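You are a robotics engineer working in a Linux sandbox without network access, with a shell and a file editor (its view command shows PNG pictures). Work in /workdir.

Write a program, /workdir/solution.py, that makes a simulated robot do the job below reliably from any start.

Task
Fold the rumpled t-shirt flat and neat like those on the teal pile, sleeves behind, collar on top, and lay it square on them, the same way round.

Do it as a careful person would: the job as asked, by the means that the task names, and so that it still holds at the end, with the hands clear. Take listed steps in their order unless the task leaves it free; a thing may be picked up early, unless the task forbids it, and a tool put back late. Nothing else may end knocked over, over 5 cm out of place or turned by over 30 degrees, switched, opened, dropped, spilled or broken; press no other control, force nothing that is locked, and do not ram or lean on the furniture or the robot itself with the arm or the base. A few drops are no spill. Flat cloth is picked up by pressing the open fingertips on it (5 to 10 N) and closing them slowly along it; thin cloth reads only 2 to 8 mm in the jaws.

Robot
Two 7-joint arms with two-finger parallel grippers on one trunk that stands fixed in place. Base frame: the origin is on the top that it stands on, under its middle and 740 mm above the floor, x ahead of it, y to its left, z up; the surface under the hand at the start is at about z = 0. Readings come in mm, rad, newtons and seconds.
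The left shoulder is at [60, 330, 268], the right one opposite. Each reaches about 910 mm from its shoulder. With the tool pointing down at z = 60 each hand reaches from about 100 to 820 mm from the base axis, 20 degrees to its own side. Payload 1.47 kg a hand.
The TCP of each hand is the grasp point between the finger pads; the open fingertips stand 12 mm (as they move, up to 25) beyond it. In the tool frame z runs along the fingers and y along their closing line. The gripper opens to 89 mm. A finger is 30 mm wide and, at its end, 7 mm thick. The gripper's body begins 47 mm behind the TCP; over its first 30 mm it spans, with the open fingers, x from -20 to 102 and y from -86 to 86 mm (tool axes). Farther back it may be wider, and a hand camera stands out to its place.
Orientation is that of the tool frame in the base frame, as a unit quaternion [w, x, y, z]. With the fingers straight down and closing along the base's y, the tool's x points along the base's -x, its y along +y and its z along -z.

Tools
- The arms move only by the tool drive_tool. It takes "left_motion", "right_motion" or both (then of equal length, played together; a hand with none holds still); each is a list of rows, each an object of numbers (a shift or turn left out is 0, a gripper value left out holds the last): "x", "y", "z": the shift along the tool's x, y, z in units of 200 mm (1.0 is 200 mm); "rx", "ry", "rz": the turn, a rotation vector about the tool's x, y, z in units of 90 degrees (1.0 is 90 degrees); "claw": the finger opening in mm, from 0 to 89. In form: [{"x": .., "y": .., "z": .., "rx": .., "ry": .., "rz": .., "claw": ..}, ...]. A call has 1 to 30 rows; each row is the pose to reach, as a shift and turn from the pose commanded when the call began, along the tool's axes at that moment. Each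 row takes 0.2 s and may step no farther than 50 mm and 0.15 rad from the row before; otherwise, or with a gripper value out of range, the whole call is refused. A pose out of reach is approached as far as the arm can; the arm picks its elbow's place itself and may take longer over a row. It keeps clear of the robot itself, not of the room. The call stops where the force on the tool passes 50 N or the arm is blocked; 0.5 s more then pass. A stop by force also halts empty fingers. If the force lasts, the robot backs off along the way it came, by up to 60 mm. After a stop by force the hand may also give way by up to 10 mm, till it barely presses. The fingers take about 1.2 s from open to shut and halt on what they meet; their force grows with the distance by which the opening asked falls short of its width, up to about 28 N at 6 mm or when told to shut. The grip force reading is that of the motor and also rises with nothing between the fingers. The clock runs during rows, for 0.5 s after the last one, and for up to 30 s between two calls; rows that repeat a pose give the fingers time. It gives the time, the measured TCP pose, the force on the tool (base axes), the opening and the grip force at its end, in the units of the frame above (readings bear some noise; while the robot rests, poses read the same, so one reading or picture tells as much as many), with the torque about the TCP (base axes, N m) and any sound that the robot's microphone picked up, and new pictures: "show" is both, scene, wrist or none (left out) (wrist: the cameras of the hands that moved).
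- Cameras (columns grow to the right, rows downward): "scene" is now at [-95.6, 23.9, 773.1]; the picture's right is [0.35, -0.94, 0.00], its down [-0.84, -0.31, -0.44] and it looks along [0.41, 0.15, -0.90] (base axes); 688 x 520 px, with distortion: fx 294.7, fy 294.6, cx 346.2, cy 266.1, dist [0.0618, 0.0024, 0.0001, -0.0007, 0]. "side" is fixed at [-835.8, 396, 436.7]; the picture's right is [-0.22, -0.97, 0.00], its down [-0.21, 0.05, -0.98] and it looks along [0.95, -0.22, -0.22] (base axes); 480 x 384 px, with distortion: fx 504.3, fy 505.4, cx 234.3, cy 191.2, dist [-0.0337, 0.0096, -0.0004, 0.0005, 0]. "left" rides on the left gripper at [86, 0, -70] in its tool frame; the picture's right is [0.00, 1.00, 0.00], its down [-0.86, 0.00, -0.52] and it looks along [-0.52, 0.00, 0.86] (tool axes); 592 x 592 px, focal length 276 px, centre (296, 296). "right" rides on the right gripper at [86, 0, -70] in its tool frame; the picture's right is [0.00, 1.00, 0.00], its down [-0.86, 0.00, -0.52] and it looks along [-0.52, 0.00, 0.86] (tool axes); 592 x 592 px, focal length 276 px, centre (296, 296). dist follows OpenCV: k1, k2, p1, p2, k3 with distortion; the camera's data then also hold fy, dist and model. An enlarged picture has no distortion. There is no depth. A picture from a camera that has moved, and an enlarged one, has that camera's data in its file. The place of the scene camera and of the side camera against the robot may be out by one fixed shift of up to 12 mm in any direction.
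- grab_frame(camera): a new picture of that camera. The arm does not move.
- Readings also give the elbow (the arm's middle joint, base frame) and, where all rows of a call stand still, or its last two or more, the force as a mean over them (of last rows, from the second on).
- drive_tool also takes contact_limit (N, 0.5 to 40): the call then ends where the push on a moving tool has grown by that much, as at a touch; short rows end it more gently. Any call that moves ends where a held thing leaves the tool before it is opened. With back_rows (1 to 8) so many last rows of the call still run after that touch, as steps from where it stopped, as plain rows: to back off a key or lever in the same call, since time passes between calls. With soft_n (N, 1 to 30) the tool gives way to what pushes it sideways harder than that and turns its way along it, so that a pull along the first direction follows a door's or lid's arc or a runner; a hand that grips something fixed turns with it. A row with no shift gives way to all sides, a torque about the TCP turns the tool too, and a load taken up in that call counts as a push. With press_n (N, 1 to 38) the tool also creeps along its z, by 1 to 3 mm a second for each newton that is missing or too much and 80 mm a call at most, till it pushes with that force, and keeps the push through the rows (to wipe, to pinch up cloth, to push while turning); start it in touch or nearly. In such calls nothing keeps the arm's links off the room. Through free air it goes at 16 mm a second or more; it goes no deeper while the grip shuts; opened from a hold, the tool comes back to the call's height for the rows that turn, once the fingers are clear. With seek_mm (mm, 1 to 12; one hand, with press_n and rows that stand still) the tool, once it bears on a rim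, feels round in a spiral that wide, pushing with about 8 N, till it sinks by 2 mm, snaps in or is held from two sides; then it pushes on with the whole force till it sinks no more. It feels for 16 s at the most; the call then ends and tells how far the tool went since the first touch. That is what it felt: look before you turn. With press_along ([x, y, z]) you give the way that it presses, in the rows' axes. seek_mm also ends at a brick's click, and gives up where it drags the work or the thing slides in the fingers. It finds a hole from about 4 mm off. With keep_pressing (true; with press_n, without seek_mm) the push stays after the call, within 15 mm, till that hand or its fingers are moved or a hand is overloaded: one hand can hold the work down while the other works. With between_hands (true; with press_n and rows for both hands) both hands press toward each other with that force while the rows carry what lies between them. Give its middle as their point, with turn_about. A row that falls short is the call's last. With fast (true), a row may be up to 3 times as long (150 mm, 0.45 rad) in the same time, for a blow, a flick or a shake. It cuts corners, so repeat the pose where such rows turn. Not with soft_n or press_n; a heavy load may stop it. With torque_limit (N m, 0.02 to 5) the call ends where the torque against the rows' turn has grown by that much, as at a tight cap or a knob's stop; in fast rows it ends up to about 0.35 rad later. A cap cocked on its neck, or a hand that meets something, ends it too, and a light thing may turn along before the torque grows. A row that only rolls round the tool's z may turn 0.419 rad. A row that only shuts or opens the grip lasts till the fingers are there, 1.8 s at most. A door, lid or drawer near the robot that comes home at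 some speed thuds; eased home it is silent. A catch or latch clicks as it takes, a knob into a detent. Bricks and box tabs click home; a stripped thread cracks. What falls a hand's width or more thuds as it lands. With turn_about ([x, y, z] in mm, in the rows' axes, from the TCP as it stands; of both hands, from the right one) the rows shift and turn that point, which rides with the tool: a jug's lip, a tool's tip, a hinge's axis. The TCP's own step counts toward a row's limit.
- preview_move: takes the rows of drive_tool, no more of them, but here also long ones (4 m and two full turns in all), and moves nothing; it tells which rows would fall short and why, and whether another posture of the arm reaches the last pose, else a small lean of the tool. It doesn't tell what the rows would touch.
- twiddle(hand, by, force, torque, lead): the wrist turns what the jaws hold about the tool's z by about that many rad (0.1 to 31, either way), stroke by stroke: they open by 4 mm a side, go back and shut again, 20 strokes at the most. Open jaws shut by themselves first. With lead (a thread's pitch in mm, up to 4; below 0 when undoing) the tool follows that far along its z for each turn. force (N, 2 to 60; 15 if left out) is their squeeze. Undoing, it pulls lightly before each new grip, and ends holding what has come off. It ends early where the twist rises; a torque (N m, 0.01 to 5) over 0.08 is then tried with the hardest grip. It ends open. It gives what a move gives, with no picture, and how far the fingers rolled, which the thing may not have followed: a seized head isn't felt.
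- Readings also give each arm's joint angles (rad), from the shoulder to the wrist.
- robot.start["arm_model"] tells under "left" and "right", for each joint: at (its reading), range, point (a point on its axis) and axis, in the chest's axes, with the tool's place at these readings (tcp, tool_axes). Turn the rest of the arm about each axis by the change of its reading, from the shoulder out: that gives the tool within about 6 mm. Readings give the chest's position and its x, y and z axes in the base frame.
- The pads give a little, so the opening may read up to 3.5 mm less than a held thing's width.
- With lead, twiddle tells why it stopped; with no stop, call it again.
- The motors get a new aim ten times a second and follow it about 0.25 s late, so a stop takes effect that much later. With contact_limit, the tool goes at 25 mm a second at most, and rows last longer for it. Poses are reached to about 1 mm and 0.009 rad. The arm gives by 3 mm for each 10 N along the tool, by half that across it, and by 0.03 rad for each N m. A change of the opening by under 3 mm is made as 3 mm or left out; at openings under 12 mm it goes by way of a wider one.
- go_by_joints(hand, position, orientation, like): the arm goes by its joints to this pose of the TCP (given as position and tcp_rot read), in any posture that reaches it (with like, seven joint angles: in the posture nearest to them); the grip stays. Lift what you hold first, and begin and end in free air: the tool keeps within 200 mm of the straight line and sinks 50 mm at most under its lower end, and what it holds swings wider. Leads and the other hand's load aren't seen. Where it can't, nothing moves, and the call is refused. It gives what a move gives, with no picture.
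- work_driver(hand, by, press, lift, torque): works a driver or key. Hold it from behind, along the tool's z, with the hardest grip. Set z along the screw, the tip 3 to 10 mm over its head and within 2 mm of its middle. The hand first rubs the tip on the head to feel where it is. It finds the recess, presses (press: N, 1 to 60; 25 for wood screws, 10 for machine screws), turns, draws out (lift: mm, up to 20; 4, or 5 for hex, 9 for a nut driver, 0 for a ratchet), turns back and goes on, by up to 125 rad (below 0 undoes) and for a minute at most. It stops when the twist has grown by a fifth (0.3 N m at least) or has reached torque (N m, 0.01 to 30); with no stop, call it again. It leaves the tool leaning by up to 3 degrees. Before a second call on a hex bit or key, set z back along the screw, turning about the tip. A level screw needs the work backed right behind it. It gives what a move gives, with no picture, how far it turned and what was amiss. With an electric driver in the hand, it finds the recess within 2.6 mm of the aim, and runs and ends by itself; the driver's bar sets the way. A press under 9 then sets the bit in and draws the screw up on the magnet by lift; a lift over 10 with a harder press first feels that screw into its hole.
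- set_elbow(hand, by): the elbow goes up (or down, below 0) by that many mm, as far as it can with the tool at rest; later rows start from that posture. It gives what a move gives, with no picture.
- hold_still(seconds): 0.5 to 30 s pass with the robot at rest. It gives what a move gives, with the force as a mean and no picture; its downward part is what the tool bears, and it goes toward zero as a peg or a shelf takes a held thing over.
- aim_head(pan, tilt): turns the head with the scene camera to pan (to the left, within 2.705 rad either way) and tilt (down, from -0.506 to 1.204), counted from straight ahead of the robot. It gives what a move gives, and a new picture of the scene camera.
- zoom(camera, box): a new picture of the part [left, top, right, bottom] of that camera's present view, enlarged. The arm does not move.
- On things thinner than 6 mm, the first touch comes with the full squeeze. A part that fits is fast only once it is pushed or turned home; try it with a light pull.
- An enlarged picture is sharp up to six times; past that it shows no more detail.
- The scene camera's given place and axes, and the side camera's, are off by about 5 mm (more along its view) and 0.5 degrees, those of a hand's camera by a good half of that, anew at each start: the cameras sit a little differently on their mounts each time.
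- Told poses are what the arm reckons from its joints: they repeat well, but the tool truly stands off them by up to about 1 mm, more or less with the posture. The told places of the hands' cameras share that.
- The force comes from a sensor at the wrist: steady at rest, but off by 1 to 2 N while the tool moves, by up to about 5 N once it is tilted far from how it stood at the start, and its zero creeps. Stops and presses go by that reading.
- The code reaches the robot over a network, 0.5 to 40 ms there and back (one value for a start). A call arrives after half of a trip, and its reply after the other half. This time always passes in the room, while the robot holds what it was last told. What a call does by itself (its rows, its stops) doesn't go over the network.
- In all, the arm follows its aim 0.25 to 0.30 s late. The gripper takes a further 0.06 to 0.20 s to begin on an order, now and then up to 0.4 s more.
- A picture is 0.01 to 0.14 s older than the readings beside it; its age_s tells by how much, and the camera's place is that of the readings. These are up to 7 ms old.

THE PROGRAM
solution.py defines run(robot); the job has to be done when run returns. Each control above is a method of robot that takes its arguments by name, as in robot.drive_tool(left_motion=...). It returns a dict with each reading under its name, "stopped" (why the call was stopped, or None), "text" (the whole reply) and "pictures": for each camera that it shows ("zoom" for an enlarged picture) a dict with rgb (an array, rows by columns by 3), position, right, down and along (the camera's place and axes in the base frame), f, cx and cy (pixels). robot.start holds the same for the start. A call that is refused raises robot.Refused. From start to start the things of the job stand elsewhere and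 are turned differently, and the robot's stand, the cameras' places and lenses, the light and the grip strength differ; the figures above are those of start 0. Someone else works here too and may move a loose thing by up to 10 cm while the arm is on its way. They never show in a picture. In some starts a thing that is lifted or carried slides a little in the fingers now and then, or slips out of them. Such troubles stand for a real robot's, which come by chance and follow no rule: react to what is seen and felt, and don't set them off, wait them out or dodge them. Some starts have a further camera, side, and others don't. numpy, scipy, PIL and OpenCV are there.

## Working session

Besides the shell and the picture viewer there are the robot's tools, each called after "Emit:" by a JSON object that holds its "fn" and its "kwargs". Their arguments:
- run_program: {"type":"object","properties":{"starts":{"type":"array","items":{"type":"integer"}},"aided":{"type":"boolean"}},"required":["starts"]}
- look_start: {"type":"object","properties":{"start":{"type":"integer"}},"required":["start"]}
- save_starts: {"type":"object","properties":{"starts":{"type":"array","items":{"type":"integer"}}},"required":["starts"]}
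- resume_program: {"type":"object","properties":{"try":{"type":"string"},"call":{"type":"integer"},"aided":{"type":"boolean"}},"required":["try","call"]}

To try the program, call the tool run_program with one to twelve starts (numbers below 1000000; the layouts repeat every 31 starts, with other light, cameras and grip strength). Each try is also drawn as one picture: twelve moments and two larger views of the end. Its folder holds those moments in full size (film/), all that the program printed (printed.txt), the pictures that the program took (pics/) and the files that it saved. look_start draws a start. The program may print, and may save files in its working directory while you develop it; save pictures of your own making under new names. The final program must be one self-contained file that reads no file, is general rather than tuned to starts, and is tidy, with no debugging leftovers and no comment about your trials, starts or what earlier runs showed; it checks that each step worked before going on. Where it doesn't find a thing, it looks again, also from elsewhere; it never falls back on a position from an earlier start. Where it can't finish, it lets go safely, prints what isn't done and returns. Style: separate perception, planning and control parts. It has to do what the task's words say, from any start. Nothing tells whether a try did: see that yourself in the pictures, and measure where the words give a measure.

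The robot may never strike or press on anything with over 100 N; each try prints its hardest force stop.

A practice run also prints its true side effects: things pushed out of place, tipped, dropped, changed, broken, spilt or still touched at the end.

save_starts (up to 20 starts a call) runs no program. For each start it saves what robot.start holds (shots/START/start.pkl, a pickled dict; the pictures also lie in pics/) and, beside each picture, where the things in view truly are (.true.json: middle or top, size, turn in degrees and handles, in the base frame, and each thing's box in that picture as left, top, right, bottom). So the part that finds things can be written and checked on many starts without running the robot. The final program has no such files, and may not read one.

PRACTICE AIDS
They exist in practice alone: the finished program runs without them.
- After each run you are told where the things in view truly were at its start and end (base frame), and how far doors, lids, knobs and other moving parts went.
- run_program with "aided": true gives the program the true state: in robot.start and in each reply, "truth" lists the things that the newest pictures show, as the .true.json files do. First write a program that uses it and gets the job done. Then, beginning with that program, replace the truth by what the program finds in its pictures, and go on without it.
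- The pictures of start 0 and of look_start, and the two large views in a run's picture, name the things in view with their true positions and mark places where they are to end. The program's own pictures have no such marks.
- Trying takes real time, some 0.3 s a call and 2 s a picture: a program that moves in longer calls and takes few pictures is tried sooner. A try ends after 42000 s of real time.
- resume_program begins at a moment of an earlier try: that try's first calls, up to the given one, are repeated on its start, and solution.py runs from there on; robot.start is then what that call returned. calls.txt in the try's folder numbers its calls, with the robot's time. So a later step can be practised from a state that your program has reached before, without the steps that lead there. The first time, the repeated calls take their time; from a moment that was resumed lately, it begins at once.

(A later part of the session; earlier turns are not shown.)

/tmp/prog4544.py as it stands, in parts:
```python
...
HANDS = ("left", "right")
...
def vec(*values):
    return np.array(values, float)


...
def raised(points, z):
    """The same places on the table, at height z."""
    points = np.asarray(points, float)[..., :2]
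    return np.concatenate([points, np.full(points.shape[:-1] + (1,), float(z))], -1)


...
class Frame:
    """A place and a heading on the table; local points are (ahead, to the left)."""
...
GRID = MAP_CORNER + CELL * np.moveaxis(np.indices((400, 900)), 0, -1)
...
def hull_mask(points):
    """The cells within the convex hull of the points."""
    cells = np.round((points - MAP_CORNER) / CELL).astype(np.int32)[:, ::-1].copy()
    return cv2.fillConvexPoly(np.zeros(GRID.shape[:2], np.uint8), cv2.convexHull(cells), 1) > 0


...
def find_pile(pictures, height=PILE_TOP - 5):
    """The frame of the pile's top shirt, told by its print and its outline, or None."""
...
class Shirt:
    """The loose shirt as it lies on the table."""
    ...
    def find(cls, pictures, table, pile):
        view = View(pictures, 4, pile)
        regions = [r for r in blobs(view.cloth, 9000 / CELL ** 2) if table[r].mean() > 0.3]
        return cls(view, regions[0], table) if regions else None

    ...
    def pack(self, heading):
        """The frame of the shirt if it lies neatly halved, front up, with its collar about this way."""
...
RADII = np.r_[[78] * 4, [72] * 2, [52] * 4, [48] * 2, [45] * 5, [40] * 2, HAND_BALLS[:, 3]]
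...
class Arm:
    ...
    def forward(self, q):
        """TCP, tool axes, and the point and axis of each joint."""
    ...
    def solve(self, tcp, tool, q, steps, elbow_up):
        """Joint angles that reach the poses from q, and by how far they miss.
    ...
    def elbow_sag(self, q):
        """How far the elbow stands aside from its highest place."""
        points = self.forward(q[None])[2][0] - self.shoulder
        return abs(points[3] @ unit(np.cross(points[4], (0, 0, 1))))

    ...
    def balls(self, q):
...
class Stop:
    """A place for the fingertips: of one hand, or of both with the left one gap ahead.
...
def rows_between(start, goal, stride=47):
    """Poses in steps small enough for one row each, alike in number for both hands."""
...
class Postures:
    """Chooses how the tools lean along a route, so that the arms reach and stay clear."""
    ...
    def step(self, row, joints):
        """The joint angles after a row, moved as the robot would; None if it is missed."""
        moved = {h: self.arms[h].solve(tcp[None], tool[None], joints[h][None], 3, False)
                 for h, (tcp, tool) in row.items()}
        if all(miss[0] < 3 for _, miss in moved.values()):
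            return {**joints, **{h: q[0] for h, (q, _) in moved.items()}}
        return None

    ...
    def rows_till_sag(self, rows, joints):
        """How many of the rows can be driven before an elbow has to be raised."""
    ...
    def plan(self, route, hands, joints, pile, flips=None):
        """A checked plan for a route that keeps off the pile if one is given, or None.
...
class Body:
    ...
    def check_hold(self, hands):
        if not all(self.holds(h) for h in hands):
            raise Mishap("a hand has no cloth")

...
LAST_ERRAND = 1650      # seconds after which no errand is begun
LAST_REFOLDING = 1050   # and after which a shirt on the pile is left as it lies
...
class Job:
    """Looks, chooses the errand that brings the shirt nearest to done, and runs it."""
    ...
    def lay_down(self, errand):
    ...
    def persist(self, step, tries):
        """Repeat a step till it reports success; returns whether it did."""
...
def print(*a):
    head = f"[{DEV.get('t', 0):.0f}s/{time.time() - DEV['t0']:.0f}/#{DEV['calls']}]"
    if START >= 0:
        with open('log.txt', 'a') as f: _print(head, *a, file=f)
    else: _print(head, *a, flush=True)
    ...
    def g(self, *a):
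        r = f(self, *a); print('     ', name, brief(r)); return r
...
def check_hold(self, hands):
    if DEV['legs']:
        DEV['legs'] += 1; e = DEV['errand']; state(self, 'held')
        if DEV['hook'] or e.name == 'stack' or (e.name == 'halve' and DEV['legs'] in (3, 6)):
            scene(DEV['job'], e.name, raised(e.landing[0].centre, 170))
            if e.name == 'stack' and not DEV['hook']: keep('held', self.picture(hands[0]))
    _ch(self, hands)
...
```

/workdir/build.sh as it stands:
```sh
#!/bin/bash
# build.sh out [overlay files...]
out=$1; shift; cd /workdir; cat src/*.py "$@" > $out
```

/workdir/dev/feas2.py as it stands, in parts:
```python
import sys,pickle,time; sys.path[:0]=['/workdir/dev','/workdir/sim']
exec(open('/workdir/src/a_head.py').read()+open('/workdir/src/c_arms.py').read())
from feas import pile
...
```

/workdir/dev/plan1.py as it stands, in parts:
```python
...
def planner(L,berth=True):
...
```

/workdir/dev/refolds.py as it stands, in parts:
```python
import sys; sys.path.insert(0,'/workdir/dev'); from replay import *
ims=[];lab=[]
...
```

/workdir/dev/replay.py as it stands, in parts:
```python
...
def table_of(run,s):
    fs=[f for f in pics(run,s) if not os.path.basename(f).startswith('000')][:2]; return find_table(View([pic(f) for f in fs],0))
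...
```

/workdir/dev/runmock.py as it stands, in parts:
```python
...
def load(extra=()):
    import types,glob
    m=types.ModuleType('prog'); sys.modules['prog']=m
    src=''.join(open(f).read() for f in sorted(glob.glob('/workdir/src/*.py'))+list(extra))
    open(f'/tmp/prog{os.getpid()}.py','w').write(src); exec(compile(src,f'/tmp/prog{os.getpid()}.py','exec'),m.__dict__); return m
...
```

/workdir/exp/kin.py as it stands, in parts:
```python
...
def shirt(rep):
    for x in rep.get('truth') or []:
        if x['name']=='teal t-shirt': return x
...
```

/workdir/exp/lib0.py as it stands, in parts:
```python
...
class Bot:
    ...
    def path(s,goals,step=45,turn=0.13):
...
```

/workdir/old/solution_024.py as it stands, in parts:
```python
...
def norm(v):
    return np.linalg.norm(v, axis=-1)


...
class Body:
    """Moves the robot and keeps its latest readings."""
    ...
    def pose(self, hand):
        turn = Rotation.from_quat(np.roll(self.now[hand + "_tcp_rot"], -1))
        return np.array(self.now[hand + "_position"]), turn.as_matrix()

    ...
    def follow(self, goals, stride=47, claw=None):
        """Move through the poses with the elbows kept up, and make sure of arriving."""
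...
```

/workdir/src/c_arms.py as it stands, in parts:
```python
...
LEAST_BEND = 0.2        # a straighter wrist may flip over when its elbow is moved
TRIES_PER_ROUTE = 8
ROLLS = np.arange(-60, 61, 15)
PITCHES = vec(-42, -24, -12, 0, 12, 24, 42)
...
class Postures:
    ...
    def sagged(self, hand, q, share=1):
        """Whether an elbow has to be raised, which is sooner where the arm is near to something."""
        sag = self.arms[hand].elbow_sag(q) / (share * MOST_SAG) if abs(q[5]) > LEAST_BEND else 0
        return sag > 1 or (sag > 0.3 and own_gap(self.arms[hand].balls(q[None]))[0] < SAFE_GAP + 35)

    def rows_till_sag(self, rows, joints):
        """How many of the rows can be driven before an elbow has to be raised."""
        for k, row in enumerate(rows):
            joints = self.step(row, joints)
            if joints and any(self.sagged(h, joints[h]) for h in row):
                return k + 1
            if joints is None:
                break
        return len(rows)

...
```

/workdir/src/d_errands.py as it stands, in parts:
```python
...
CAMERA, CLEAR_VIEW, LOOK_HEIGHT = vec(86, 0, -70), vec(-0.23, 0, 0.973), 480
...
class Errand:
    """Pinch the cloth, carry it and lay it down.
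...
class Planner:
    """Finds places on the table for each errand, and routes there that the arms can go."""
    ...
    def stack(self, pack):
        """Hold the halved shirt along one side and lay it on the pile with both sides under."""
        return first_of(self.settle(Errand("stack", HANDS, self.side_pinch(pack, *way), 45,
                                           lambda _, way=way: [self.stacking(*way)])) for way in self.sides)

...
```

View /workdir/runs/024_start358/film/05_316s.png

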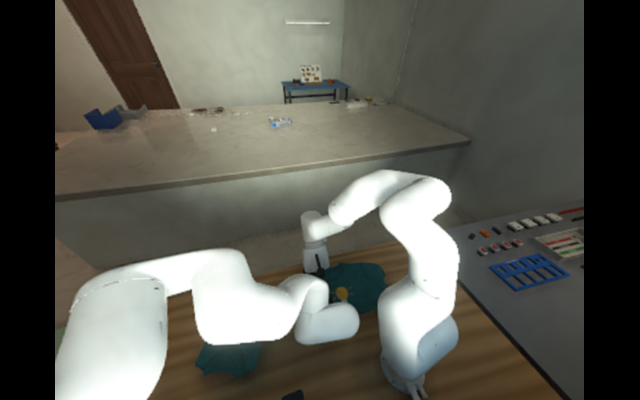

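```bash
cd /workdir; cat > dev/why13.py <<'E'
import sys; sys.path.insert(0,'/workdir/dev'); from replay import *
np.set_printoptions(precision=2,suppress=True,linewidth=220)
PS=Postures(pickle.load(open('/workdir/shots/358/start.pkl','rb')))
d='/workdir/runs/024_start358/pics/'
table=table_of('024',358); pile=find_pile([pic(d+'164_right.png')]); pile0=find_pile([pic(d+'013_right.png')]); shirt=Shirt.find([pic(d+'161_right.png')],table,pile0)
packs=[p for p in (shirt.pack(h) for h in (0,-15,15)) if p]; pack=packs[0]; print(pile,packs)
P=Planner(PS,table,pile); e=P.stack(pack); plan=e.plan; print(P.sides,e.pinch,plan.flips,[len(l) for l in plan.legs])
for h in HANDS:
    tcp,tool=plan.legs[0][0][h]; print(h,'camera',tcp+tool@CAMERA)
j=plan.first; now={h:[a[0] for a in PS.arms[h].forward(j[h][None])[:2]] for h in plan.flips}
for goal in sum(plan.legs[:3],[]):
    for row in rows_between(now,goal,40): j=PS.step(row,j)
    now=goal
for dz in (0,-12):
    start={h:(now[h][0]+(0,0,dz),now[h][1]) for h in HANDS}; k=PS.step(start,j)
    goals=sum(plan.legs[3:-len(e.landing)],[]); rows=[r for a,b in zip([start]+goals,goals) for r in rows_between(a,b)]
    print('rows',len(rows),'till sag',PS.rows_till_sag(rows,k))
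    for i,row in enumerate(rows):
        m={h:PS.arms[h].solve(row[h][0][None],row[h][1][None],k[h][None],3,False) for h in HANDS}; k={h:m[h][0][0] for h in HANDS}
        b=PS.arms['right'].balls(k['right'][None])
        if dz: print(i+1,'miss',[round(m[h][1][0],1) for h in HANDS],'sag',[round(PS.arms[h].elbow_sag(k[h])) for h in HANDS],'R',k['right'],'xmin',(b[0,:,0]-RADII).min().round(),'L',k['left'])
E
python dev/why13.py
```

```text
Frame(origin=array([283.22, 144.77]), heading=np.float64(159.0)) [Frame(origin=array([ 336.39, -243.65]), heading=np.float64(-1.8024897707521177)), Frame(origin=array([ 336.42, -243.69]), heading=np.float64(-1.8481214031698414)), Frame(origin=array([ 336.25, -243.33]), heading=np.float64(-1.4567637855254105))]
[('left', 1), ('left', -1), ('right', 1), ('right', -1)] Stop(centre=array([ 313.24, -152.88,    0.  ]), heading=np.float64(178.19751022924788), gap=np.int64(140), roll=(0, 0, 0), pitch=(-24, 0, 24)) {'left': 1, 'right': 0} [1, 1, 1, 3, 7, 1, 1, 2, 1, 1, 1, 1]
left camera [ 276.72 -180.42  277.03]
right camera [ 349.75 -125.33  277.03]
rows 42 till sag 21
rows 42 till sag 21
1 miss [np.float64(0.0), np.float64(0.0)] sag [14, 0] R [ 0.39  0.25  0.    2.22  0.19  1.07 -2.84] xmin -25.0 L [ 1.49  0.31 -0.19  2.23 -0.71  0.51  1.92]
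2 miss [np.float64(0.0), np.float64(0.0)] sag [10, 0] R [ 0.39  0.17 -0.    2.2   0.18  1.17 -2.83] xmin -25.0 L [ 1.49  0.19 -0.2   2.3  -0.73  0.48  1.93]
3 miss [np.float64(0.0), np.float64(0.0)] sag [4, 0] R [ 0.39  0.1  -0.    2.15  0.17  1.28 -2.81] xmin -25.0 L [ 1.49  0.07 -0.21  2.35 -0.74  0.46  1.94]
4 miss [np.float64(0.0), np.float64(0.0)] sag [0, 0] R [ 0.36  0.03 -0.02  2.14  0.23  1.34 -2.88] xmin -24.0 L [ 1.49 -0.01 -0.19  2.33 -0.66  0.54  1.85]
5 miss [np.float64(0.0), np.float64(0.0)] sag [3, 0] R [ 0.33 -0.03 -0.04  2.11  0.29  1.42 -2.95] xmin -23.0 L [ 1.5  -0.07 -0.18  2.29 -0.6   0.63  1.78]
6 miss [np.float64(0.0), np.float64(0.0)] sag [6, 1] R [ 0.31 -0.08 -0.06  2.08  0.34  1.5  -3.  ] xmin -23.0 L [ 1.51 -0.12 -0.18  2.24 -0.55  0.72  1.72]
7 miss [np.float64(0.0), np.float64(0.0)] sag [8, 2] R [ 0.31 -0.1  -0.07  2.    0.34  1.59 -2.97] xmin -23.0 L [ 1.52 -0.15 -0.17  2.18 -0.51  0.82  1.66]
8 miss [np.float64(0.0), np.float64(0.0)] sag [9, 2] R [ 0.31 -0.1  -0.07  1.91  0.34  1.68 -2.95] xmin -23.0 L [ 1.53 -0.18 -0.17  2.11 -0.48  0.91  1.62]
9 miss [np.float64(0.0), np.float64(0.0)] sag [9, 2] R [ 0.31 -0.1  -0.07  1.81  0.34  1.78 -2.92] xmin -23.0 L [ 1.53 -0.19 -0.16  2.02 -0.45  1.    1.58]
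10 miss [np.float64(0.0), np.float64(0.0)] sag [9, 1] R [ 0.31 -0.09 -0.05  1.79  0.31  1.8  -2.79] xmin -23.0 L [ 1.54 -0.19 -0.17  2.   -0.45  1.07  1.47]
11 miss [np.float64(0.0), np.float64(0.0)] sag [9, 1] R [ 0.32 -0.08 -0.04  1.76  0.28  1.82 -2.66] xmin -23.0 L [ 1.55 -0.19 -0.17  1.98 -0.46  1.13  1.36]
12 miss [np.float64(0.0), np.float64(0.0)] sag [9, 0] R [ 0.33 -0.07 -0.02  1.73  0.25  1.85 -2.53] xmin -23.0 L [ 1.56 -0.19 -0.17  1.97 -0.47  1.19  1.25]
13 miss [np.float64(0.0), np.float64(0.0)] sag [9, 0] R [ 0.33 -0.05 -0.01  1.7   0.23  1.88 -2.41] xmin -23.0 L [ 1.57 -0.19 -0.16  1.95 -0.49  1.25  1.15]
14 miss [np.float64(0.0), np.float64(0.0)] sag [9, 0] R [ 0.34 -0.02  0.01  1.67  0.2   1.92 -2.28] xmin -24.0 L [ 1.58 -0.19 -0.16  1.95 -0.51  1.3   1.05]
15 miss [np.float64(0.0), np.float64(0.0)] sag [9, 0] R [ 0.35  0.    0.02  1.63  0.18  1.96 -2.16] xmin -24.0 L [ 1.59 -0.2  -0.16  1.94 -0.53  1.35  0.95]
16 miss [np.float64(0.0), np.float64(0.0)] sag [14, 0] R [ 0.36  0.    0.03  1.63  0.18  1.99 -2.02] xmin -24.0 L [ 1.59 -0.25 -0.18  1.98 -0.5   1.34  0.8 ]
17 miss [np.float64(0.0), np.float64(0.0)] sag [21, 0] R [ 0.37  0.    0.03  1.62  0.17  2.01 -1.88] xmin -25.0 L [ 1.59 -0.3  -0.22  2.   -0.48  1.34  0.65]
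18 miss [np.float64(0.0), np.float64(0.0)] sag [29, 0] R [ 0.37  0.    0.04  1.61  0.17  2.04 -1.73] xmin -25.0 L [ 1.6  -0.34 -0.25  2.02 -0.45  1.35  0.49]
19 miss [np.float64(0.0), np.float64(0.0)] sag [38, 0] R [ 0.38  0.01  0.05  1.6   0.17  2.07 -1.59] xmin -25.0 L [ 1.61 -0.38 -0.29  2.03 -0.42  1.37  0.34]
20 miss [np.float64(0.0), np.float64(0.0)] sag [51, 0] R [ 0.37 -0.04  0.04  1.65  0.23  2.05 -1.48] xmin -25.0 L [ 1.62 -0.44 -0.32  2.07 -0.44  1.34  0.2 ]
21 miss [np.float64(0.0), np.float64(0.0)] sag [66, 1] R [ 0.36 -0.1   0.03  1.71  0.28  2.02 -1.37] xmin -24.0 L [ 1.63 -0.5  -0.36  2.1  -0.44  1.32  0.06]
22 miss [np.float64(0.0), np.float64(0.0)] sag [84, 1] R [ 0.34 -0.15  0.02  1.77  0.33  1.99 -1.26] xmin -35.0 L [ 1.64 -0.56 -0.4   2.13 -0.45  1.31 -0.08]
23 miss [np.float64(0.0), np.float64(0.0)] sag [103, 1] R [ 0.33 -0.22  0.02  1.83  0.38  1.95 -1.15] xmin -52.0 L [ 1.66 -0.62 -0.44  2.15 -0.46  1.3  -0.22]
24 miss [np.float64(0.0), np.float64(0.0)] sag [120, 3] R [ 0.33 -0.25  0.04  1.85  0.4   1.94 -1.02] xmin -61.0 L [ 1.69 -0.65 -0.49  2.15 -0.46  1.3  -0.36]
25 miss [np.float64(0.0), np.float64(0.0)] sag [137, 6] R [ 0.33 -0.28  0.07  1.87  0.42  1.92 -0.89] xmin -70.0 L [ 1.72 -0.69 -0.53  2.14 -0.46  1.3  -0.51]
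26 miss [np.float64(0.0), np.float64(0.0)] sag [153, 10] R [ 0.32 -0.31  0.09  1.89  0.44  1.91 -0.75] xmin -78.0 L [ 1.75 -0.72 -0.58  2.13 -0.46  1.31 -0.65]
27 miss [np.float64(0.0), np.float64(0.0)] sag [167, 15] R [ 0.32 -0.34  0.12  1.91  0.46  1.9  -0.62] xmin -86.0 L [ 1.79 -0.75 -0.63  2.11 -0.46  1.34 -0.79]
28 miss [np.float64(0.0), np.float64(0.0)] sag [189, 24] R [ 0.31 -0.4   0.16  1.94  0.47  1.85 -0.5 ] xmin -101.0 L [ 1.81 -0.83 -0.67  2.14 -0.47  1.29 -0.9 ]
29 miss [np.float64(0.0), np.float64(0.0)] sag [208, 35] R [ 0.3  -0.45  0.2   1.96  0.47  1.8  -0.38] xmin -115.0 L [ 1.84 -0.9  -0.71  2.17 -0.48  1.26 -1.01]
30 miss [np.float64(0.0), np.float64(0.0)] sag [224, 50] R [ 0.29 -0.5   0.25  1.98  0.47  1.76 -0.25] xmin -129.0 L [ 1.87 -0.98 -0.75  2.18 -0.49  1.23 -1.13]
31 miss [np.float64(0.0), np.float64(0.0)] sag [235, 67] R [ 0.28 -0.54  0.31  1.99  0.47  1.73 -0.13] xmin -142.0 L [ 1.9  -1.05 -0.79  2.19 -0.5   1.22 -1.25]
32 miss [np.float64(0.0), np.float64(0.0)] sag [242, 85] R [ 0.26 -0.57  0.36  1.99  0.46  1.7   0.  ] xmin -153.0 L [ 1.94 -1.13 -0.83  2.18 -0.5   1.22 -1.37]
33 miss [np.float64(0.0), np.float64(0.0)] sag [239, 105] R [ 0.24 -0.63  0.4   2.01  0.48  1.64  0.11] xmin -167.0 L [ 1.98 -1.12 -0.84  2.14 -0.5   1.27 -1.45]
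34 miss [np.float64(0.0), np.float64(0.0)] sag [236, 126] R [ 0.22 -0.68  0.45  2.04  0.5   1.59  0.23] xmin -180.0 L [ 2.02 -1.12 -0.85  2.09 -0.51  1.31 -1.52]
35 miss [np.float64(0.0), np.float64(0.0)] sag [232, 147] R [ 0.2  -0.72  0.49  2.05  0.52  1.55  0.34] xmin -192.0 L [ 2.06 -1.11 -0.85  2.05 -0.51  1.36 -1.6 ]
36 miss [np.float64(0.0), np.float64(0.0)] sag [228, 166] R [ 0.17 -0.77  0.55  2.06  0.53  1.5   0.46] xmin -204.0 L [ 2.1  -1.1  -0.86  2.01 -0.52  1.4  -1.67]
37 miss [np.float64(0.0), np.float64(0.0)] sag [223, 183] R [ 0.14 -0.81  0.6   2.05  0.54  1.47  0.58] xmin -214.0 L [ 2.14 -1.09 -0.87  1.96 -0.52  1.45 -1.75]
38 miss [np.float64(0.0), np.float64(0.0)] sag [212, 193] R [ 0.11 -0.85  0.63  2.06  0.58  1.43  0.68] xmin -220.0 L [ 2.21 -1.05 -0.9   1.87 -0.5   1.54 -1.83]
39 miss [np.float64(0.0), np.float64(0.0)] sag [200, 202] R [ 0.08 -0.88  0.66  2.07  0.62  1.39  0.78] xmin -226.0 L [ 2.29 -1.   -0.93  1.78 -0.49  1.63 -1.91]
40 miss [np.float64(0.0), np.float64(0.0)] sag [188, 210] R [ 0.05 -0.91  0.69  2.07  0.65  1.35  0.88] xmin -232.0 L [ 2.37 -0.95 -0.97  1.68 -0.48  1.73 -1.99]
41 miss [np.float64(0.0), np.float64(0.0)] sag [174, 217] R [ 0.02 -0.95  0.73  2.07  0.69  1.31  0.98] xmin -237.0 L [ 2.45 -0.91 -1.01  1.59 -0.47  1.82 -2.07]
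42 miss [np.float64(0.0), np.float64(0.0)] sag [160, 222] R [-0.01 -0.99  0.76  2.07  0.71  1.28  1.09] xmin -242.0 L [ 2.55 -0.86 -1.06  1.49 -0.47  1.92 -2.15]
```

```bash
cd /workdir; cat >> dev/why13.py <<'E'
print('---- null-space shifts of the right elbow at the pinch')
arm=PS.arms['right']
for dq in (-0.15,-0.1,-0.05,0,0.05,0.1,0.15):
    k=PS.step(start,j); q=k['right'].copy(); q[2]+=dq; q[0]-=dq
    q=arm.solve(start['right'][0][None],start['right'][1][None],q[None],8,False)[0][0]; k={**k,'right':q}; n=PS.rows_till_sag(rows,k); lost=None; kk=k
    for i,row in enumerate(rows[:20]):
        kk=PS.step(row,kk)
        if kk is None: lost=i+1; break
    print(dq,q,'rows driven',n,'lost at',lost)
E
python dev/why13.py | tail -8
cat > /tmp/e5.py <<'E'
import sys; sys.path.insert(0,'/workdir/dev'); from sub import sub
sub('src/c_arms.py',[('''        """How many of the rows can be driven before an elbow has to be raised."""
        for k, row in enumerate(rows):
            joints = self.step(row, joints)
            if joints and any(self.sagged(h, joints[h]) for h in row):
                return k + 1
            if joints is None:
                break
''','''        """How many of the rows can be driven before an elbow may have to be raised."""
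        for k, row in enumerate(rows):
            joints = self.step(row, joints)
            if joints is None:
                return min(k + BLIND_ROWS, len(rows))
            if any(self.sagged(h, joints[h]) for h in row):
                return k + 1
'''),('TRIES_PER_ROUTE = 8\n','BLIND_ROWS = 6          # driven on where the joints can\'t be foretold, before they are read again\nTRIES_PER_ROUTE = 8\n')])
E
python /tmp/e5.py; python dev/why13.py | tail -8
for s in 356 370; do echo == $s; done; awk '$2>395 && $2<520' runs/024_start356/calls.txt | tr '\n' ';'; echo
```

```text
---- null-space shifts of the right elbow at the pinch
-0.15 [ 0.52  0.34 -0.13  2.23  0.26  0.98 -2.9 ] rows driven 21 lost at None
-0.1 [ 0.48  0.34 -0.08  2.23  0.24  0.97 -2.89] rows driven 21 lost at None
-0.05 [ 0.43  0.34 -0.04  2.23  0.22  0.97 -2.88] rows driven 21 lost at None
0 [ 0.39  0.34  0.01  2.23  0.2   0.97 -2.86] rows driven 21 lost at None
0.05 [ 0.34  0.34  0.05  2.23  0.19  0.96 -2.85] rows driven 21 lost at None
0.1 [ 0.3   0.34  0.1   2.23  0.17  0.96 -2.84] rows driven 21 lost at None
0.15 [ 0.26  0.34  0.14  2.24  0.15  0.96 -2.82] rows driven 21 lost at None
---- null-space shifts of the right elbow at the pinch
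-0.15 [ 0.52  0.34 -0.13  2.23  0.26  0.98 -2.9 ] rows driven 21 lost at None
-0.1 [ 0.48  0.34 -0.08  2.23  0.24  0.97 -2.89] rows driven 21 lost at None
-0.05 [ 0.43  0.34 -0.04  2.23  0.22  0.97 -2.88] rows driven 21 lost at None
0 [ 0.39  0.34  0.01  2.23  0.2   0.97 -2.86] rows driven 21 lost at None
0.05 [ 0.34  0.34  0.05  2.23  0.19  0.96 -2.85] rows driven 21 lost at None
0.1 [ 0.3   0.34  0.1   2.23  0.17  0.96 -2.84] rows driven 21 lost at None
0.15 [ 0.26  0.34  0.14  2.24  0.15  0.96 -2.82] rows driven 21 lost at None
== 356
== 370
198 395.2 s go_by_joints;199 396.7 s go_by_joints;200 398.0 s go_by_joints;201 399.6 s go_by_joints;202 401.0 s go_by_joints;203 402.8 s drive_tool;204 407.5 s drive_tool;205 411.3 s drive_tool;206 412.8 s hold_still;207 414.4 s drive_tool;208 416.7 s go_by_joints;209 418.5 s go_by_joints;210 419.9 s drive_tool;211 419.9 s grab_frame;212 422.6 s go_by_joints;213 422.7 s grab_frame;214 424.8 s go_by_joints;215 426.3 s go_by_joints;216 427.9 s go_by_joints;217 430.1 s go_by_joints;218 430.1 s grab_frame;219 433.6 s go_by_joints;220 435.2 s go_by_joints;221 439.4 s go_by_joints;222 439.4 s grab_frame;223 441.4 s drive_tool;224 449.9 s drive_tool;225 455.1 s drive_tool;226 456.4 s set_elbow;227 461.0 s drive_tool;228 461.9 s set_elbow;229 462.6 s drive_tool;230 464.0 s set_elbow;231 466.4 s drive_tool;232 467.9 s hold_still;233 472.0 s drive_tool;234 473.1 s set_elbow;235 474.8 s drive_tool;236 476.2 s drive_tool;237 478.0 s drive_tool;238 482.9 s go_by_joints;239 484.5 s drive_tool;240 484.5 s grab_frame;241 491.7 s go_by_joints;242 493.6 s go_by_joints;243 495.9 s go_by_joints;244 496.0 s grab_frame;245 496.0 s grab_frame;246 498.0 s drive_tool;247 503.1 s drive_tool;248 506.9 s drive_tool;249 509.3 s drive_tool;250 510.1 s drive_tool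;251 512.0 s drive_tool;252 515.1 s drive_tool;253 516.0 s drive_tool;254 517.3 s drive_tool;255 519.9 s drive_tool;
```

```bash
cd /workdir; cat > dev/why14.py <<'E'
import sys; sys.path.insert(0,'/workdir/dev'); from replay import *
np.set_printoptions(precision=2,suppress=True,linewidth=220)
PS=Postures(pickle.load(open('/workdir/shots/358/start.pkl','rb')))
d='/workdir/runs/024_start358/pics/'
table=table_of('024',358); pile=find_pile([pic(d+'164_right.png')]); plans=[]
for p0 in ('013_right','018_left'):
  pile0=find_pile([pic(d+p0+'.png')])
  if not pile0: continue
  shirt=Shirt.find([pic(d+'161_right.png')],table,pile0)
  for hd in (0,-15,15):
    pack=shirt.pack(hd); P=Planner(PS,table,pile); e=P.stack(pack); plan=e.plan; plans.append(plan)
    j=plan.first; now={h:[a[0] for a in PS.arms[h].forward(j[h][None])[:2]] for h in plan.flips}
    for goal in sum(plan.legs[:3],[]):
        for row in rows_between(now,goal,40): j=PS.step(row,j)
        now=goal
    out=[]
    for dz in (0,-8,-12,-16):
        start={h:(now[h][0]+(0,0,dz),now[h][1]) for h in HANDS}; k=PS.step(start,j)
        goals=sum(plan.legs[3:-len(e.landing)],[]); rows=[r for a,b in zip([start]+goals,goals) for r in rows_between(a,b)]
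        kk=k; lost=None
        for i,row in enumerate(rows[:25]):
            kk=PS.step(row,kk)
            if kk is None: lost=i+1; break
        out.append((len(rows),PS.rows_till_sag(rows,k),lost))
    print(p0,hd,pack,[(plan.legs[0][0][h][0]+plan.legs[0][0][h][1]@CAMERA).round(1) for h in HANDS],out,flush=True)
pickle.dump([p.legs for p in plans],open('/tmp/plans358.pkl','wb'))
E
python dev/why14.py
cat > solution.py <<'E'
def run(robot):
    print({k: v for k, v in robot.start.items() if k not in ("pictures", "arm_model")})
E
```

```text
013_right 0 Frame(origin=array([ 336.39, -243.65]), heading=np.float64(-1.8024897707521177)) [array([ 276.7, -180.4,  277. ]), array([ 349.8, -125.3,  277. ])] [(42, 21, None), (42, 21, None), (42, 21, None), (42, 21, None)]
013_right -15 Frame(origin=array([ 336.42, -243.69]), heading=np.float64(-1.8481214031698414)) [array([ 276.8, -180.4,  277. ]), array([ 349.9, -125.4,  277. ])] [(42, 21, None), (42, 21, None), (42, 21, None), (42, 21, None)]
013_right 15 Frame(origin=array([ 336.25, -243.33]), heading=np.float64(-1.4567637855254105)) [array([ 276.9, -151.8,  280.8]), array([ 373.4, -122.7,  287.6])] [(43, 21, None), (43, 21, None), (43, 21, None), (43, 21, None)]
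018_left 0 Frame(origin=array([ 336.39, -243.65]), heading=np.float64(-1.8024897707521177)) [array([ 276.7, -180.4,  277. ]), array([ 349.8, -125.3,  277. ])] [(42, 21, None), (42, 21, None), (42, 21, None), (42, 21, None)]
018_left -15 Frame(origin=array([ 336.42, -243.69]), heading=np.float64(-1.8481214031698414)) [array([ 276.8, -180.4,  277. ]), array([ 349.9, -125.4,  277. ])] [(42, 21, None), (42, 21, None), (42, 21, None), (42, 21, None)]
018_left 15 Frame(origin=array([ 336.25, -243.33]), heading=np.float64(-1.4567637855254105)) [array([ 276.9, -151.8,  280.8]), array([ 373.4, -122.7,  287.6])] [(43, 21, None), (43, 21, None), (43, 21, None), (43, 21, None)]
```

```bash
cd /workdir; cat > dev/mk358.py <<'E'
import pickle,numpy as np
st=pickle.load(open('/workdir/shots/358/start.pkl','rb')); legs=pickle.load(open('/tmp/plans358.pkl','rb'))[0]
M={'arm_model':st['arm_model'],'chest position':list(st['chest position'])}
L=[[{h:(np.round(t,2).tolist(),np.round(r,6).tolist()) for h,(t,r) in g.items()} for g in leg] for leg in legs]
open('/workdir/dev/d358.py','w').write(f"\nMODEL={M!r}\nLEGS={L!r}\n"+'''
def run(robot):
    np.set_printoptions(precision=2,suppress=True,linewidth=220)
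    ps=Postures(MODEL); start=dict(robot.start); start['pictures']={'scene':{'position':[0,0,770]}}
    robot_start=robot.start
    body=Body.__new__(Body); body.robot,body.postures,body.now=robot,ps,start
    def show(tag):
        j=body.joints()
        print(tag,round(body.now['t'],1),body.now.get('stopped'),*[f"\\n   {h} {body.pose(h)[0]} {j[h]} elbow {body.now[h+'_elbow']} sag {ps.arms[h].elbow_sag(j[h]):.0f} xmin {(ps.arms[h].balls(j[h][None])[0,:,0]-RADII).min():.0f} o {body.now[h+'_opening']} model off {norm(ps.arms[h].forward(j[h][None])[0][0]-body.pose(h)[0]):.1f}" for h in HANDS])
    _c=body.call
    def call(tool,**a):
        r=_c(tool,**a); show(f"{tool} {a.get('hand','')} {len(a.get('left_motion',[]))}"); return r
    body.call=call
    _r=ps.rows_till_sag
    def rts(rows,joints):
        n=_r(rows,joints); k=joints; lost=None
        for i,row in enumerate(rows[:n]):
            k=ps.step(row,k)
            if k is None: lost=i+1; break
        print('rows',len(rows),'till sag',n,'lost',lost,'foretold',k); return n
    ps.rows_till_sag=rts
    legs=[[{h:(np.array(t),Rotation.from_matrix(r).as_matrix()) for h,(t,r) in g.items()} for g in leg] for leg in LEGS]
    show('start')
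    try: body.follow(sum(legs[3:5],[]))
    except Mishap as m: print('MISHAP',m)
''')
E
python dev/mk358.py; cat old/solution_024.py dev/d358.py > solution.py; python -c "import ast;ast.parse(open('solution.py').read())"; python - <<'E'
import sys; sys.path[:0]=['/workdir/sim']
exec(open('/workdir/solution.py').read()); ps=Postures(MODEL); print(ps.rest, len(LEGS))
E
```

```text
{'left': array([-2.15511960e-01, -4.63421085e-01, -2.05245282e-12,  1.95852854e+00,
       -6.72555229e-05,  1.64645391e+00, -2.15463394e-01]), 'right': array([-2.15322262e-01, -4.63480334e-01,  4.08486789e-13,  1.95837397e+00,
        9.43870660e-05,  1.64670617e+00, -2.15335857e-01])} 12
```

Emit:
{"fn": "resume_program", "kwargs": {"try": "024_start358", "call": 146}}

```text
start 358: the program ran to its end; ended at 336 s after 2 calls; force stops 0; side effects: ts tee is still touched; picture: runs/026_start358/film.png
truly, at the start (base frame, mm): teal t-shirt middle [252.0, -140.0, 26.0], its own corners (two of the hem, then the upper outer ends) [[233.0, -137.0, 1.0], [278.0, -186.0, 1.0], [307.0, -217.0, 5.0], [172.0, -81.0, 1.0]], the middle of its top edge [275.0, -252.0, 1.0], 24% lying open; folded teal t-shirt middle [282.0, 148.0, 31.0], turned 68.0 degrees; folded teal t-shirt middle [288.0, 151.0, 10.0], turned 66.0 degrees
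truly, at the end (base frame, mm): teal t-shirt middle [269.0, 8.0, 295.0], its own corners (two of the hem, then the upper outer ends) [[178.0, -33.0, 372.0], [209.0, -59.0, 156.0], [233.0, 26.0, 89.0], [287.0, -28.0, 298.0]], the middle of its top edge [171.0, -27.0, 332.0], 11% lying open; folded teal t-shirt middle [282.0, 148.0, 31.0], turned 68.0 degrees; folded teal t-shirt middle [288.0, 151.0, 10.0], turned 66.0 degrees
start 327.4 None 
   left [ 242.3 -158.2   30.3] [ 1.43  0.45 -0.12  2.13 -0.7   0.55  1.9 ] elbow [90.9, 159.1, 510.0] sag 13 xmin -47 o 6.1 model off 0.9 
   right [ 391.6 -155.7   31.8] [ 0.2   0.32  0.19  2.25  0.13  0.96 -2.8 ] elbow [196.1, -291.1, 529.9] sag 16 xmin -19 o 7.1 model off 0.3
rows 42 till sag 42 lost 6 foretold None
drive_tool  30 334.2 None 
   left [331.8  45.6 406.4] [ 1.81 -0.92 -0.74  2.19 -0.43  1.21 -1.18] elbow [145.0, 526.2, 475.9] sag 213 xmin -46 o 4.8 model off 0.6 
   right [244.5 -71.1 410.7] [ 0.07 -0.55  0.39  1.99  0.55  1.81 -0.34] elbow [-52.1, -318.1, 544.1] sag 83 xmin -144 o 6.5 model off 0.7
drive_tool  12 336.0 stopped in row 7 (right hand): the arm was blocked (upper arm on something outside); the commanded pose is now the measured one 
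   left [345.4  51.8 424.1] [ 1.99 -1.05 -0.85  2.07 -0.45  1.31 -1.61] elbow [192.9, 530.9, 443.2] sag 229 xmin -44 o 4.4 model off 0.6 
   right [217.2 -17.1 425.8] [-0.02 -0.78  0.57  2.02  0.63  1.66  0.17] elbow [-114.0, -297.9, 508.1] sag 172 xmin -198 o 6.5 model off 0.4
MISHAP stopped in row 7 (right hand): the arm was blocked (upper arm on something outside); the commanded pose is now the measured one
```

```bash
cd /workdir; cp old/solution_024.py solution.py
```

```text
(no output)
```

```bash
cd /workdir; diff -r old/src_v13 src; cmp solution.py old/solution_024.py && echo "solution.py = validated 024 build"; ./build.sh solution.py dev/d358.py
```

```text
diff -r old/src_v13/c_arms.py src/c_arms.py
7a8
> BLIND_ROWS = 6          # driven on where the joints can't be foretold, before they are read again
296c297
<         """How many of the rows can be driven before an elbow has to be raised."""
---
>         """How many of the rows can be driven before an elbow may have to be raised."""
299,300d299
<             if joints and any(self.sagged(h, joints[h]) for h in row):
<                 return k + 1
302c301,303
<                 break
---
>                 return min(k + BLIND_ROWS, len(rows))
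>             if any(self.sagged(h, joints[h]) for h in row):
>                 return k + 1
solution.py = validated 024 build
```

Emit:
{"fn": "resume_program", "kwargs": {"try": "024_start358", "call": 146}}

```text
start 358: the program ran to its end; ended at 362 s after 32 calls; force stops 0; side effects: ts tee is still touched; picture: runs/027_start358/film.png
truly, at the start (base frame, mm): teal t-shirt middle [252.0, -140.0, 26.0], its own corners (two of the hem, then the upper outer ends) [[233.0, -137.0, 1.0], [278.0, -186.0, 1.0], [307.0, -217.0, 5.0], [172.0, -81.0, 1.0]], the middle of its top edge [275.0, -252.0, 1.0], 24% lying open; folded teal t-shirt middle [282.0, 148.0, 31.0], turned 68.0 degrees; folded teal t-shirt middle [288.0, 151.0, 10.0], turned 66.0 degrees
truly, at the end (base frame, mm): teal t-shirt middle [262.0, 68.0, 314.0], its own corners (two of the hem, then the upper outer ends) [[167.0, 100.0, 386.0], [177.0, 64.0, 174.0], [254.0, 116.0, 111.0], [244.0, 25.0, 317.0]], the middle of its top edge [165.0, 109.0, 350.0], 11% lying open; folded teal t-shirt middle [282.0, 148.0, 31.0], turned 68.0 degrees; folded teal t-shirt middle [288.0, 151.0, 10.0], turned 66.0 degrees
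sag 36 xmin -90 o 4.4 model off 0.3 
   right [214.5 -11.9 427.2] [ 0.84 -0.6   0.14  2.08  0.2   1.41  0.64] elbow [-27.0, -416.1, 540.0] sag 37 xmin -131 o 6.5 model off 0.3
rows 7 till sag 1 lost None foretold {'left': array([ 0.76, -0.42, -0.23,  2.01,  0.47,  1.38, -2.5 ]), 'right': array([ 0.81, -0.61,  0.21,  2.09,  0.18,  1.36,  0.78])}
drive_tool  1 357.1 None 
   left [348.6  50.3 426.8] [ 0.76 -0.42 -0.23  2.01  0.47  1.37 -2.5 ] elbow [14.9, 389.1, 555.9] sag 35 xmin -83 o 4.4 model off 0.3 
   right [208.    0.  431.1] [ 0.81 -0.61  0.21  2.09  0.19  1.36  0.78] elbow [-36.0, -414.0, 537.0] sag 57 xmin -140 o 6.5 model off 0.4
set_elbow right 0 358.0 None 
   left [348.5  50.3 426.5] [ 0.76 -0.42 -0.23  2.02  0.47  1.37 -2.5 ] elbow [14.9, 389.1, 555.9] sag 35 xmin -83 o 4.4 model off 0.5 
   right [208.1  -0.1 430.9] [ 0.81 -0.61  0.21  2.09  0.19  1.36  0.78] elbow [-36.0, -414.0, 537.0] sag 57 xmin -140 o 6.5 model off 0.5
rows 6 till sag 1 lost None foretold {'left': array([ 0.77, -0.39, -0.24,  1.97,  0.45,  1.41, -2.56]), 'right': array([ 0.77, -0.62,  0.28,  2.09,  0.16,  1.32,  0.91])}
drive_tool  1 358.8 None 
   left [350.1  50.9 430. ] [ 0.77 -0.4  -0.24  1.97  0.45  1.41 -2.56] elbow [20.9, 385.0, 558.0] sag 33 xmin -77 o 4.4 model off 0.5 
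   right [204.7  12.3 431.7] [ 0.77 -0.62  0.28  2.09  0.16  1.32  0.91] elbow [-43.1, -409.0, 535.9] sag 76 xmin -146 o 6.5 model off 0.6
set_elbow right 0 360.0 None 
   left [350.   50.8 430.1] [ 0.77 -0.4  -0.24  1.97  0.45  1.41 -2.56] elbow [20.9, 385.0, 558.0] sag 34 xmin -77 o 4.4 model off 0.5 
   right [204.4  12.1 432.4] [ 1.18 -0.58  0.02  2.09 -0.04  1.31  1.09] elbow [14.1, -438.1, 542.0] sag 6 xmin -93 o 6.5 model off 0.8
rows 5 till sag 5 lost None foretold {'left': array([ 0.87, -0.07, -0.24,  1.5 ,  0.3 ,  1.84, -2.85]), 'right': array([ 1.01, -0.55,  0.27,  2.11, -0.12,  1.05,  1.73])}
drive_tool  5 361.6 None 
   left [344.4  36.7 445.7] [ 0.86 -0.07 -0.24  1.5   0.3   1.84 -2.86] elbow [89.9, 315.0, 564.1] sag 4 xmin -39 o 4.4 model off 0.1 
   right [196.7  74.6 442.2] [ 1.01 -0.54  0.27  2.11 -0.13  1.06  1.74] elbow [-8.0, -412.9, 545.9] sag 56 xmin -113 o 6.5 model off 1.0
set_elbow right 0 362.5 None 
   left [344.2  36.9 445.7] [ 0.86 -0.07 -0.24  1.5   0.3   1.84 -2.86] elbow [88.8, 316.2, 564.0] sag 4 xmin -39 o 4.4 model off 0.4 
   right [196.6  74.3 442.2] [ 1.02 -0.54  0.27  2.11 -0.13  1.06  1.74] elbow [-8.0, -414.0, 545.0] sag 56 xmin -113 o 6.5 model off 0.9
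```

```bash
cd /workdir; cp old/solution_024.py solution.py
```

```text
(no output)
```

```bash
cd /workdir; cmp solution.py old/solution_024.py && echo "solution.py = validated 024 build"; grep -E "^rows|^drive|^set_|MISHAP|right \[" runs/027_start358/printed.txt | sed -E 's/foretold.*//; s/.*(sag [0-9]+ xmin -?[0-9]+ o [0-9.]+).*/   R \1/' | paste -sd' ' | fold -w 220
```

```text
solution.py = validated 024 build
   R sag 16 xmin -19 o 7.1 rows 42 till sag 11 lost 6  drive_tool  11 330.4 None     R sag 4 xmin -18 o 6.5 rows 31 till sag 11 lost None  drive_tool  11 333.3 None     R sag 10 xmin -39 o 6.5 set_elbow left 0 334.4 None
     R sag 10 xmin -39 o 6.5 rows 20 till sag 3 lost None  drive_tool  3 335.7 None     R sag 23 xmin -76 o 6.5 set_elbow left 0 336.8 None     R sag 23 xmin -77 o 6.5 rows 17 till sag 3 lost None  drive_tool  3 338.0 No
ne     R sag 47 xmin -109 o 6.5 set_elbow left 0 339.2 None     R sag 47 xmin -109 o 6.5 set_elbow right 0 340.1 None     R sag 47 xmin -109 o 6.5 rows 14 till sag 1 lost None  drive_tool  1 340.9 None     R sag 62 xmin 
-126 o 6.5 set_elbow left 0 341.8 None     R sag 62 xmin -126 o 6.5 set_elbow right 0 342.6 None     R sag 62 xmin -126 o 6.5 rows 13 till sag 1 lost None  drive_tool  1 343.4 None     R sag 81 xmin -141 o 6.5 set_elbow 
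left 0 344.3 None     R sag 81 xmin -141 o 6.5 set_elbow right 0 345.4 None     R sag 46 xmin -129 o 6.5 rows 12 till sag 1 lost None  drive_tool  1 346.2 None     R sag 63 xmin -142 o 6.5 set_elbow left 0 347.1 None    
 R sag 63 xmin -142 o 6.5 set_elbow right 0 348.0 None     R sag 63 xmin -142 o 6.5 rows 11 till sag 1 lost None  drive_tool  1 348.8 None     R sag 79 xmin -150 o 6.5 set_elbow left 0 349.9 None     R sag 79 xmin -151 o
 6.5 set_elbow right 0 351.0 None     R sag 25 xmin -126 o 6.5 rows 10 till sag 1 lost None  drive_tool  1 351.8 None     R sag 42 xmin -137 o 6.5 set_elbow right 0 352.7 None     R sag 42 xmin -137 o 6.5 rows 9 till sag
 1 lost None  drive_tool  1 353.5 None     R sag 60 xmin -148 o 6.5 set_elbow right 0 354.4 None     R sag 60 xmin -148 o 6.5 rows 8 till sag 1 lost None  drive_tool  1 355.2 None     R sag 81 xmin -159 o 6.5 set_elbow r
ight 0 356.3 None     R sag 37 xmin -131 o 6.5 rows 7 till sag 1 lost None  drive_tool  1 357.1 None     R sag 57 xmin -140 o 6.5 set_elbow right 0 358.0 None     R sag 57 xmin -140 o 6.5 rows 6 till sag 1 lost None  dri
ve_tool  1 358.8 None     R sag 76 xmin -146 o 6.5 set_elbow right 0 360.0 None     R sag 6 xmin -93 o 6.5 rows 5 till sag 5 lost None  drive_tool  5 361.6 None     R sag 56 xmin -113 o 6.5 set_elbow right 0 362.5 None  
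   R sag 56 xmin -113 o 6.5
```

```bash
cd /workdir; cat > dev/mkres.py <<'E'
"""mkres.py start mode ... : overlay that seeds the job for a resume"""
import sys; sys.path.insert(0,'/workdir/dev'); from replay import *
s,mode=sys.argv[1:3]; st=pickle.load(open(f'/workdir/shots/{s}/start.pkl','rb'))
table=table_of('024',s); hull=cv2.convexHull(GRID[table].astype(np.float32))[:,0].tolist()
M={'arm_model':st['arm_model'],'chest position':list(st['chest position']),'pictures':{'scene':{'position':list(map(float,st['pictures']['scene']['position']))}}}
seed={'carry':'''
    e=job.planner.stack(Frame(vec(336.39,-243.65),-1.8025))
    job.body.follow(sum(e.plan.legs[3:-len(e.landing)],[])); job.body.check_hold(HANDS); job.lay_down(e)
''','pack':'''
    job.place=vec(*PLACE); job.done=[Errand("halve",HANDS,None,45,None,collar=0,landing=[Stop(vec(*PLACE,0),HEADING)]*5)]
'''}[mode]
open(f'/workdir/dev/r{s}.py','w').write(f"\nMODEL={M!r}\nHULL={hull!r}\n{sys.argv[3]}\n"+'''
class Proxy:
    def __init__(self,r): self.r=r; self.start={**r.start,**MODEL}
    def __getattr__(self,n): return getattr(self.r,n)
def run(robot):
    global LAST_ERRAND,LAST_REFOLDING
    job=Job(Proxy(robot)); LAST_REFOLDING=0; LAST_ERRAND=robot.start['t']+60
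    job.table=hull_mask(np.array(HULL)); job.planner=Planner(job.postures,job.table,PILE)
    ps=job.postures; _r=ps.rows_till_sag
    def rts(rows,joints):
        n=_r(rows,joints); k=joints
        for i,row in enumerate(rows[:n]):
            k=ps.step(row,k)
            if k is None: print('t',job.body.now['t'],'lost at',i+1,'drive',n,'of',len(rows)); break
        return n
    ps.rows_till_sag=rts
'''+seed+'''
    job.persist(job.advance,3); print('faults',job.faults)
''')
E
python dev/mkres.py 358 carry "PILE=Frame(vec(283.22,144.77),159.0)"; ./build.sh /tmp/t358.py dev/r358.py; python -c "import ast;ast.parse(open('/tmp/t358.py').read())"
(timeout 560 python dev/runmock.py 2 "rounds=5,lg=20,state=ctl.flat((330,0),0,True)" > /tmp/b1.txt 2>&1 &) ; timeout 560 python dev/runmock.py 17 "rounds=9" > /tmp/b2.txt 2>&1; sleep 2; for f in /tmp/b1.txt /tmp/b2.txt; do grep -E "Step|wrong|Not done|folded|Error|Traceback" $f | cut -c1-160; echo; done
awk '$2>235 && $2<345' runs/024_start343/calls.txt | tr '\n' ';'
```

```text
[23s/12/#13] Step: lay
[58s/34/#37] Step: halve
[88s/46/#58] Step: draw out
[119s/61/#74] Step: spread
[150s/77/#93] Step: lay
[178s/91/#111] Not done: the shirt does not lie folded on the pile

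[30s/11/#19] Step: draw out
[55s/27/#35] Step: spread
[83s/41/#55] Step: draw out
[116s/57/#70] Step: spread
[149s/71/#92] Step: draw out
[177s/84/#106] Step: spread
[210s/101/#127] Step: lay
[241s/118/#147] Step: lay
[270s/136/#166] Step: halve
[291s/146/#180] Not done: the shirt does not lie folded on the pile

110 235.3 s drive_tool;111 236.2 s set_elbow;112 237.1 s set_elbow;113 237.9 s drive_tool;114 238.7 s set_elbow;115 239.6 s set_elbow;116 240.4 s drive_tool;117 241.3 s set_elbow;118 242.1 s set_elbow;119 244.5 s go_by_joints;120 246.2 s go_by_joints;121 248.0 s go_by_joints;122 250.2 s go_by_joints;123 251.8 s drive_tool;124 251.8 s grab_frame;125 256.3 s go_by_joints;126 258.6 s go_by_joints;127 260.1 s go_by_joints;128 261.7 s drive_tool;129 261.7 s grab_frame;130 279.5 s go_by_joints;131 282.7 s go_by_joints;132 284.4 s go_by_joints;133 286.5 s go_by_joints;134 286.5 s grab_frame;135 286.5 s grab_frame;136 288.8 s drive_tool;137 293.6 s drive_tool;138 296.0 s drive_tool;139 304.9 s drive_tool;140 311.1 s drive_tool;141 312.1 s set_elbow;142 313.1 s drive_tool;143 314.3 s set_elbow;144 317.9 s drive_tool;145 318.9 s drive_tool;146 320.4 s set_elbow;147 323.0 s drive_tool;148 324.6 s drive_tool;149 326.0 s drive_tool;150 326.9 s set_elbow;151 327.6 s drive_tool;152 328.5 s set_elbow;153 329.3 s drive_tool;154 330.2 s set_elbow;155 331.5 s drive_tool;156 332.3 s drive_tool;157 333.2 s set_elbow;158 334.6 s drive_tool;159 335.9 s set_elbow;160 336.9 s drive_tool;161 343.3 s go_by_joints;
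```

Emit:
{"fn": "save_starts", "kwargs": {"starts": [343]}}

```text
shots/343: start.pkl, pics/000_scene.true.json, pics/000_right.true.json, pics/000_left.true.json, pics/000_side.true.json
```

```bash
cd /workdir; cp /tmp/t358.py solution.py
```

```text
(no output)
```

Emit:
{"fn": "resume_program", "kwargs": {"try": "024_start358", "call": 146}}

```text
start 358: the program ran to its end; ended at 442 s after 80 calls; force stops 0; side effects: none; picture: runs/029_start358/film.png
truly, at the start (base frame, mm): teal t-shirt middle [252.0, -140.0, 26.0], its own corners (two of the hem, then the upper outer ends) [[233.0, -137.0, 1.0], [278.0, -186.0, 1.0], [307.0, -217.0, 5.0], [172.0, -81.0, 1.0]], the middle of its top edge [275.0, -252.0, 1.0], 24% lying open; folded teal t-shirt middle [282.0, 148.0, 31.0], turned 68.0 degrees; folded teal t-shirt middle [288.0, 151.0, 10.0], turned 66.0 degrees
truly, at the end (base frame, mm): teal t-shirt middle [290.0, 141.0, 55.0], its own corners (two of the hem, then the upper outer ends) [[180.0, 141.0, 51.0], [211.0, 147.0, 43.0], [260.0, 128.0, 43.0], [295.0, 154.0, 58.0]], the middle of its top edge [197.0, 184.0, 47.0], 28% lying open; folded teal t-shirt middle [282.0, 148.0, 31.0], turned 68.0 degrees; folded teal t-shirt middle [288.0, 151.0, 10.0], turned 66.0 degrees
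t 327.4 lost at 6 drive 11 of 42
faults []
```

```bash
cd /workdir; ./build.sh solution.py; diff solution.py old/solution_024.py; ls runs | tail -2
```

```text
467d466
< BLIND_ROWS = 6          # driven on where the joints can't be foretold, before they are read again
756c755
<         """How many of the rows can be driven before an elbow may have to be raised."""
---
>         """How many of the rows can be driven before an elbow has to be raised."""
759,761c758
<             if joints is None:
<                 return min(k + BLIND_ROWS, len(rows))
<             if any(self.sagged(h, joints[h]) for h in row):
---
>             if joints and any(self.sagged(h, joints[h]) for h in row):
762a760,761
>             if joints is None:
>                 break
027_start358
029_start358
```

```bash
cd /workdir; cat src/*.py | cmp - solution.py && echo "solution.py = fixed tidy build"; python dev/ends.py 029 358:282,148,68
```

```text
solution.py = fixed tidy build
358 /266_right.png extent [-120.  -90.] [109. 111.] size [229. 201.] print [array([-31.,   3.])]
```

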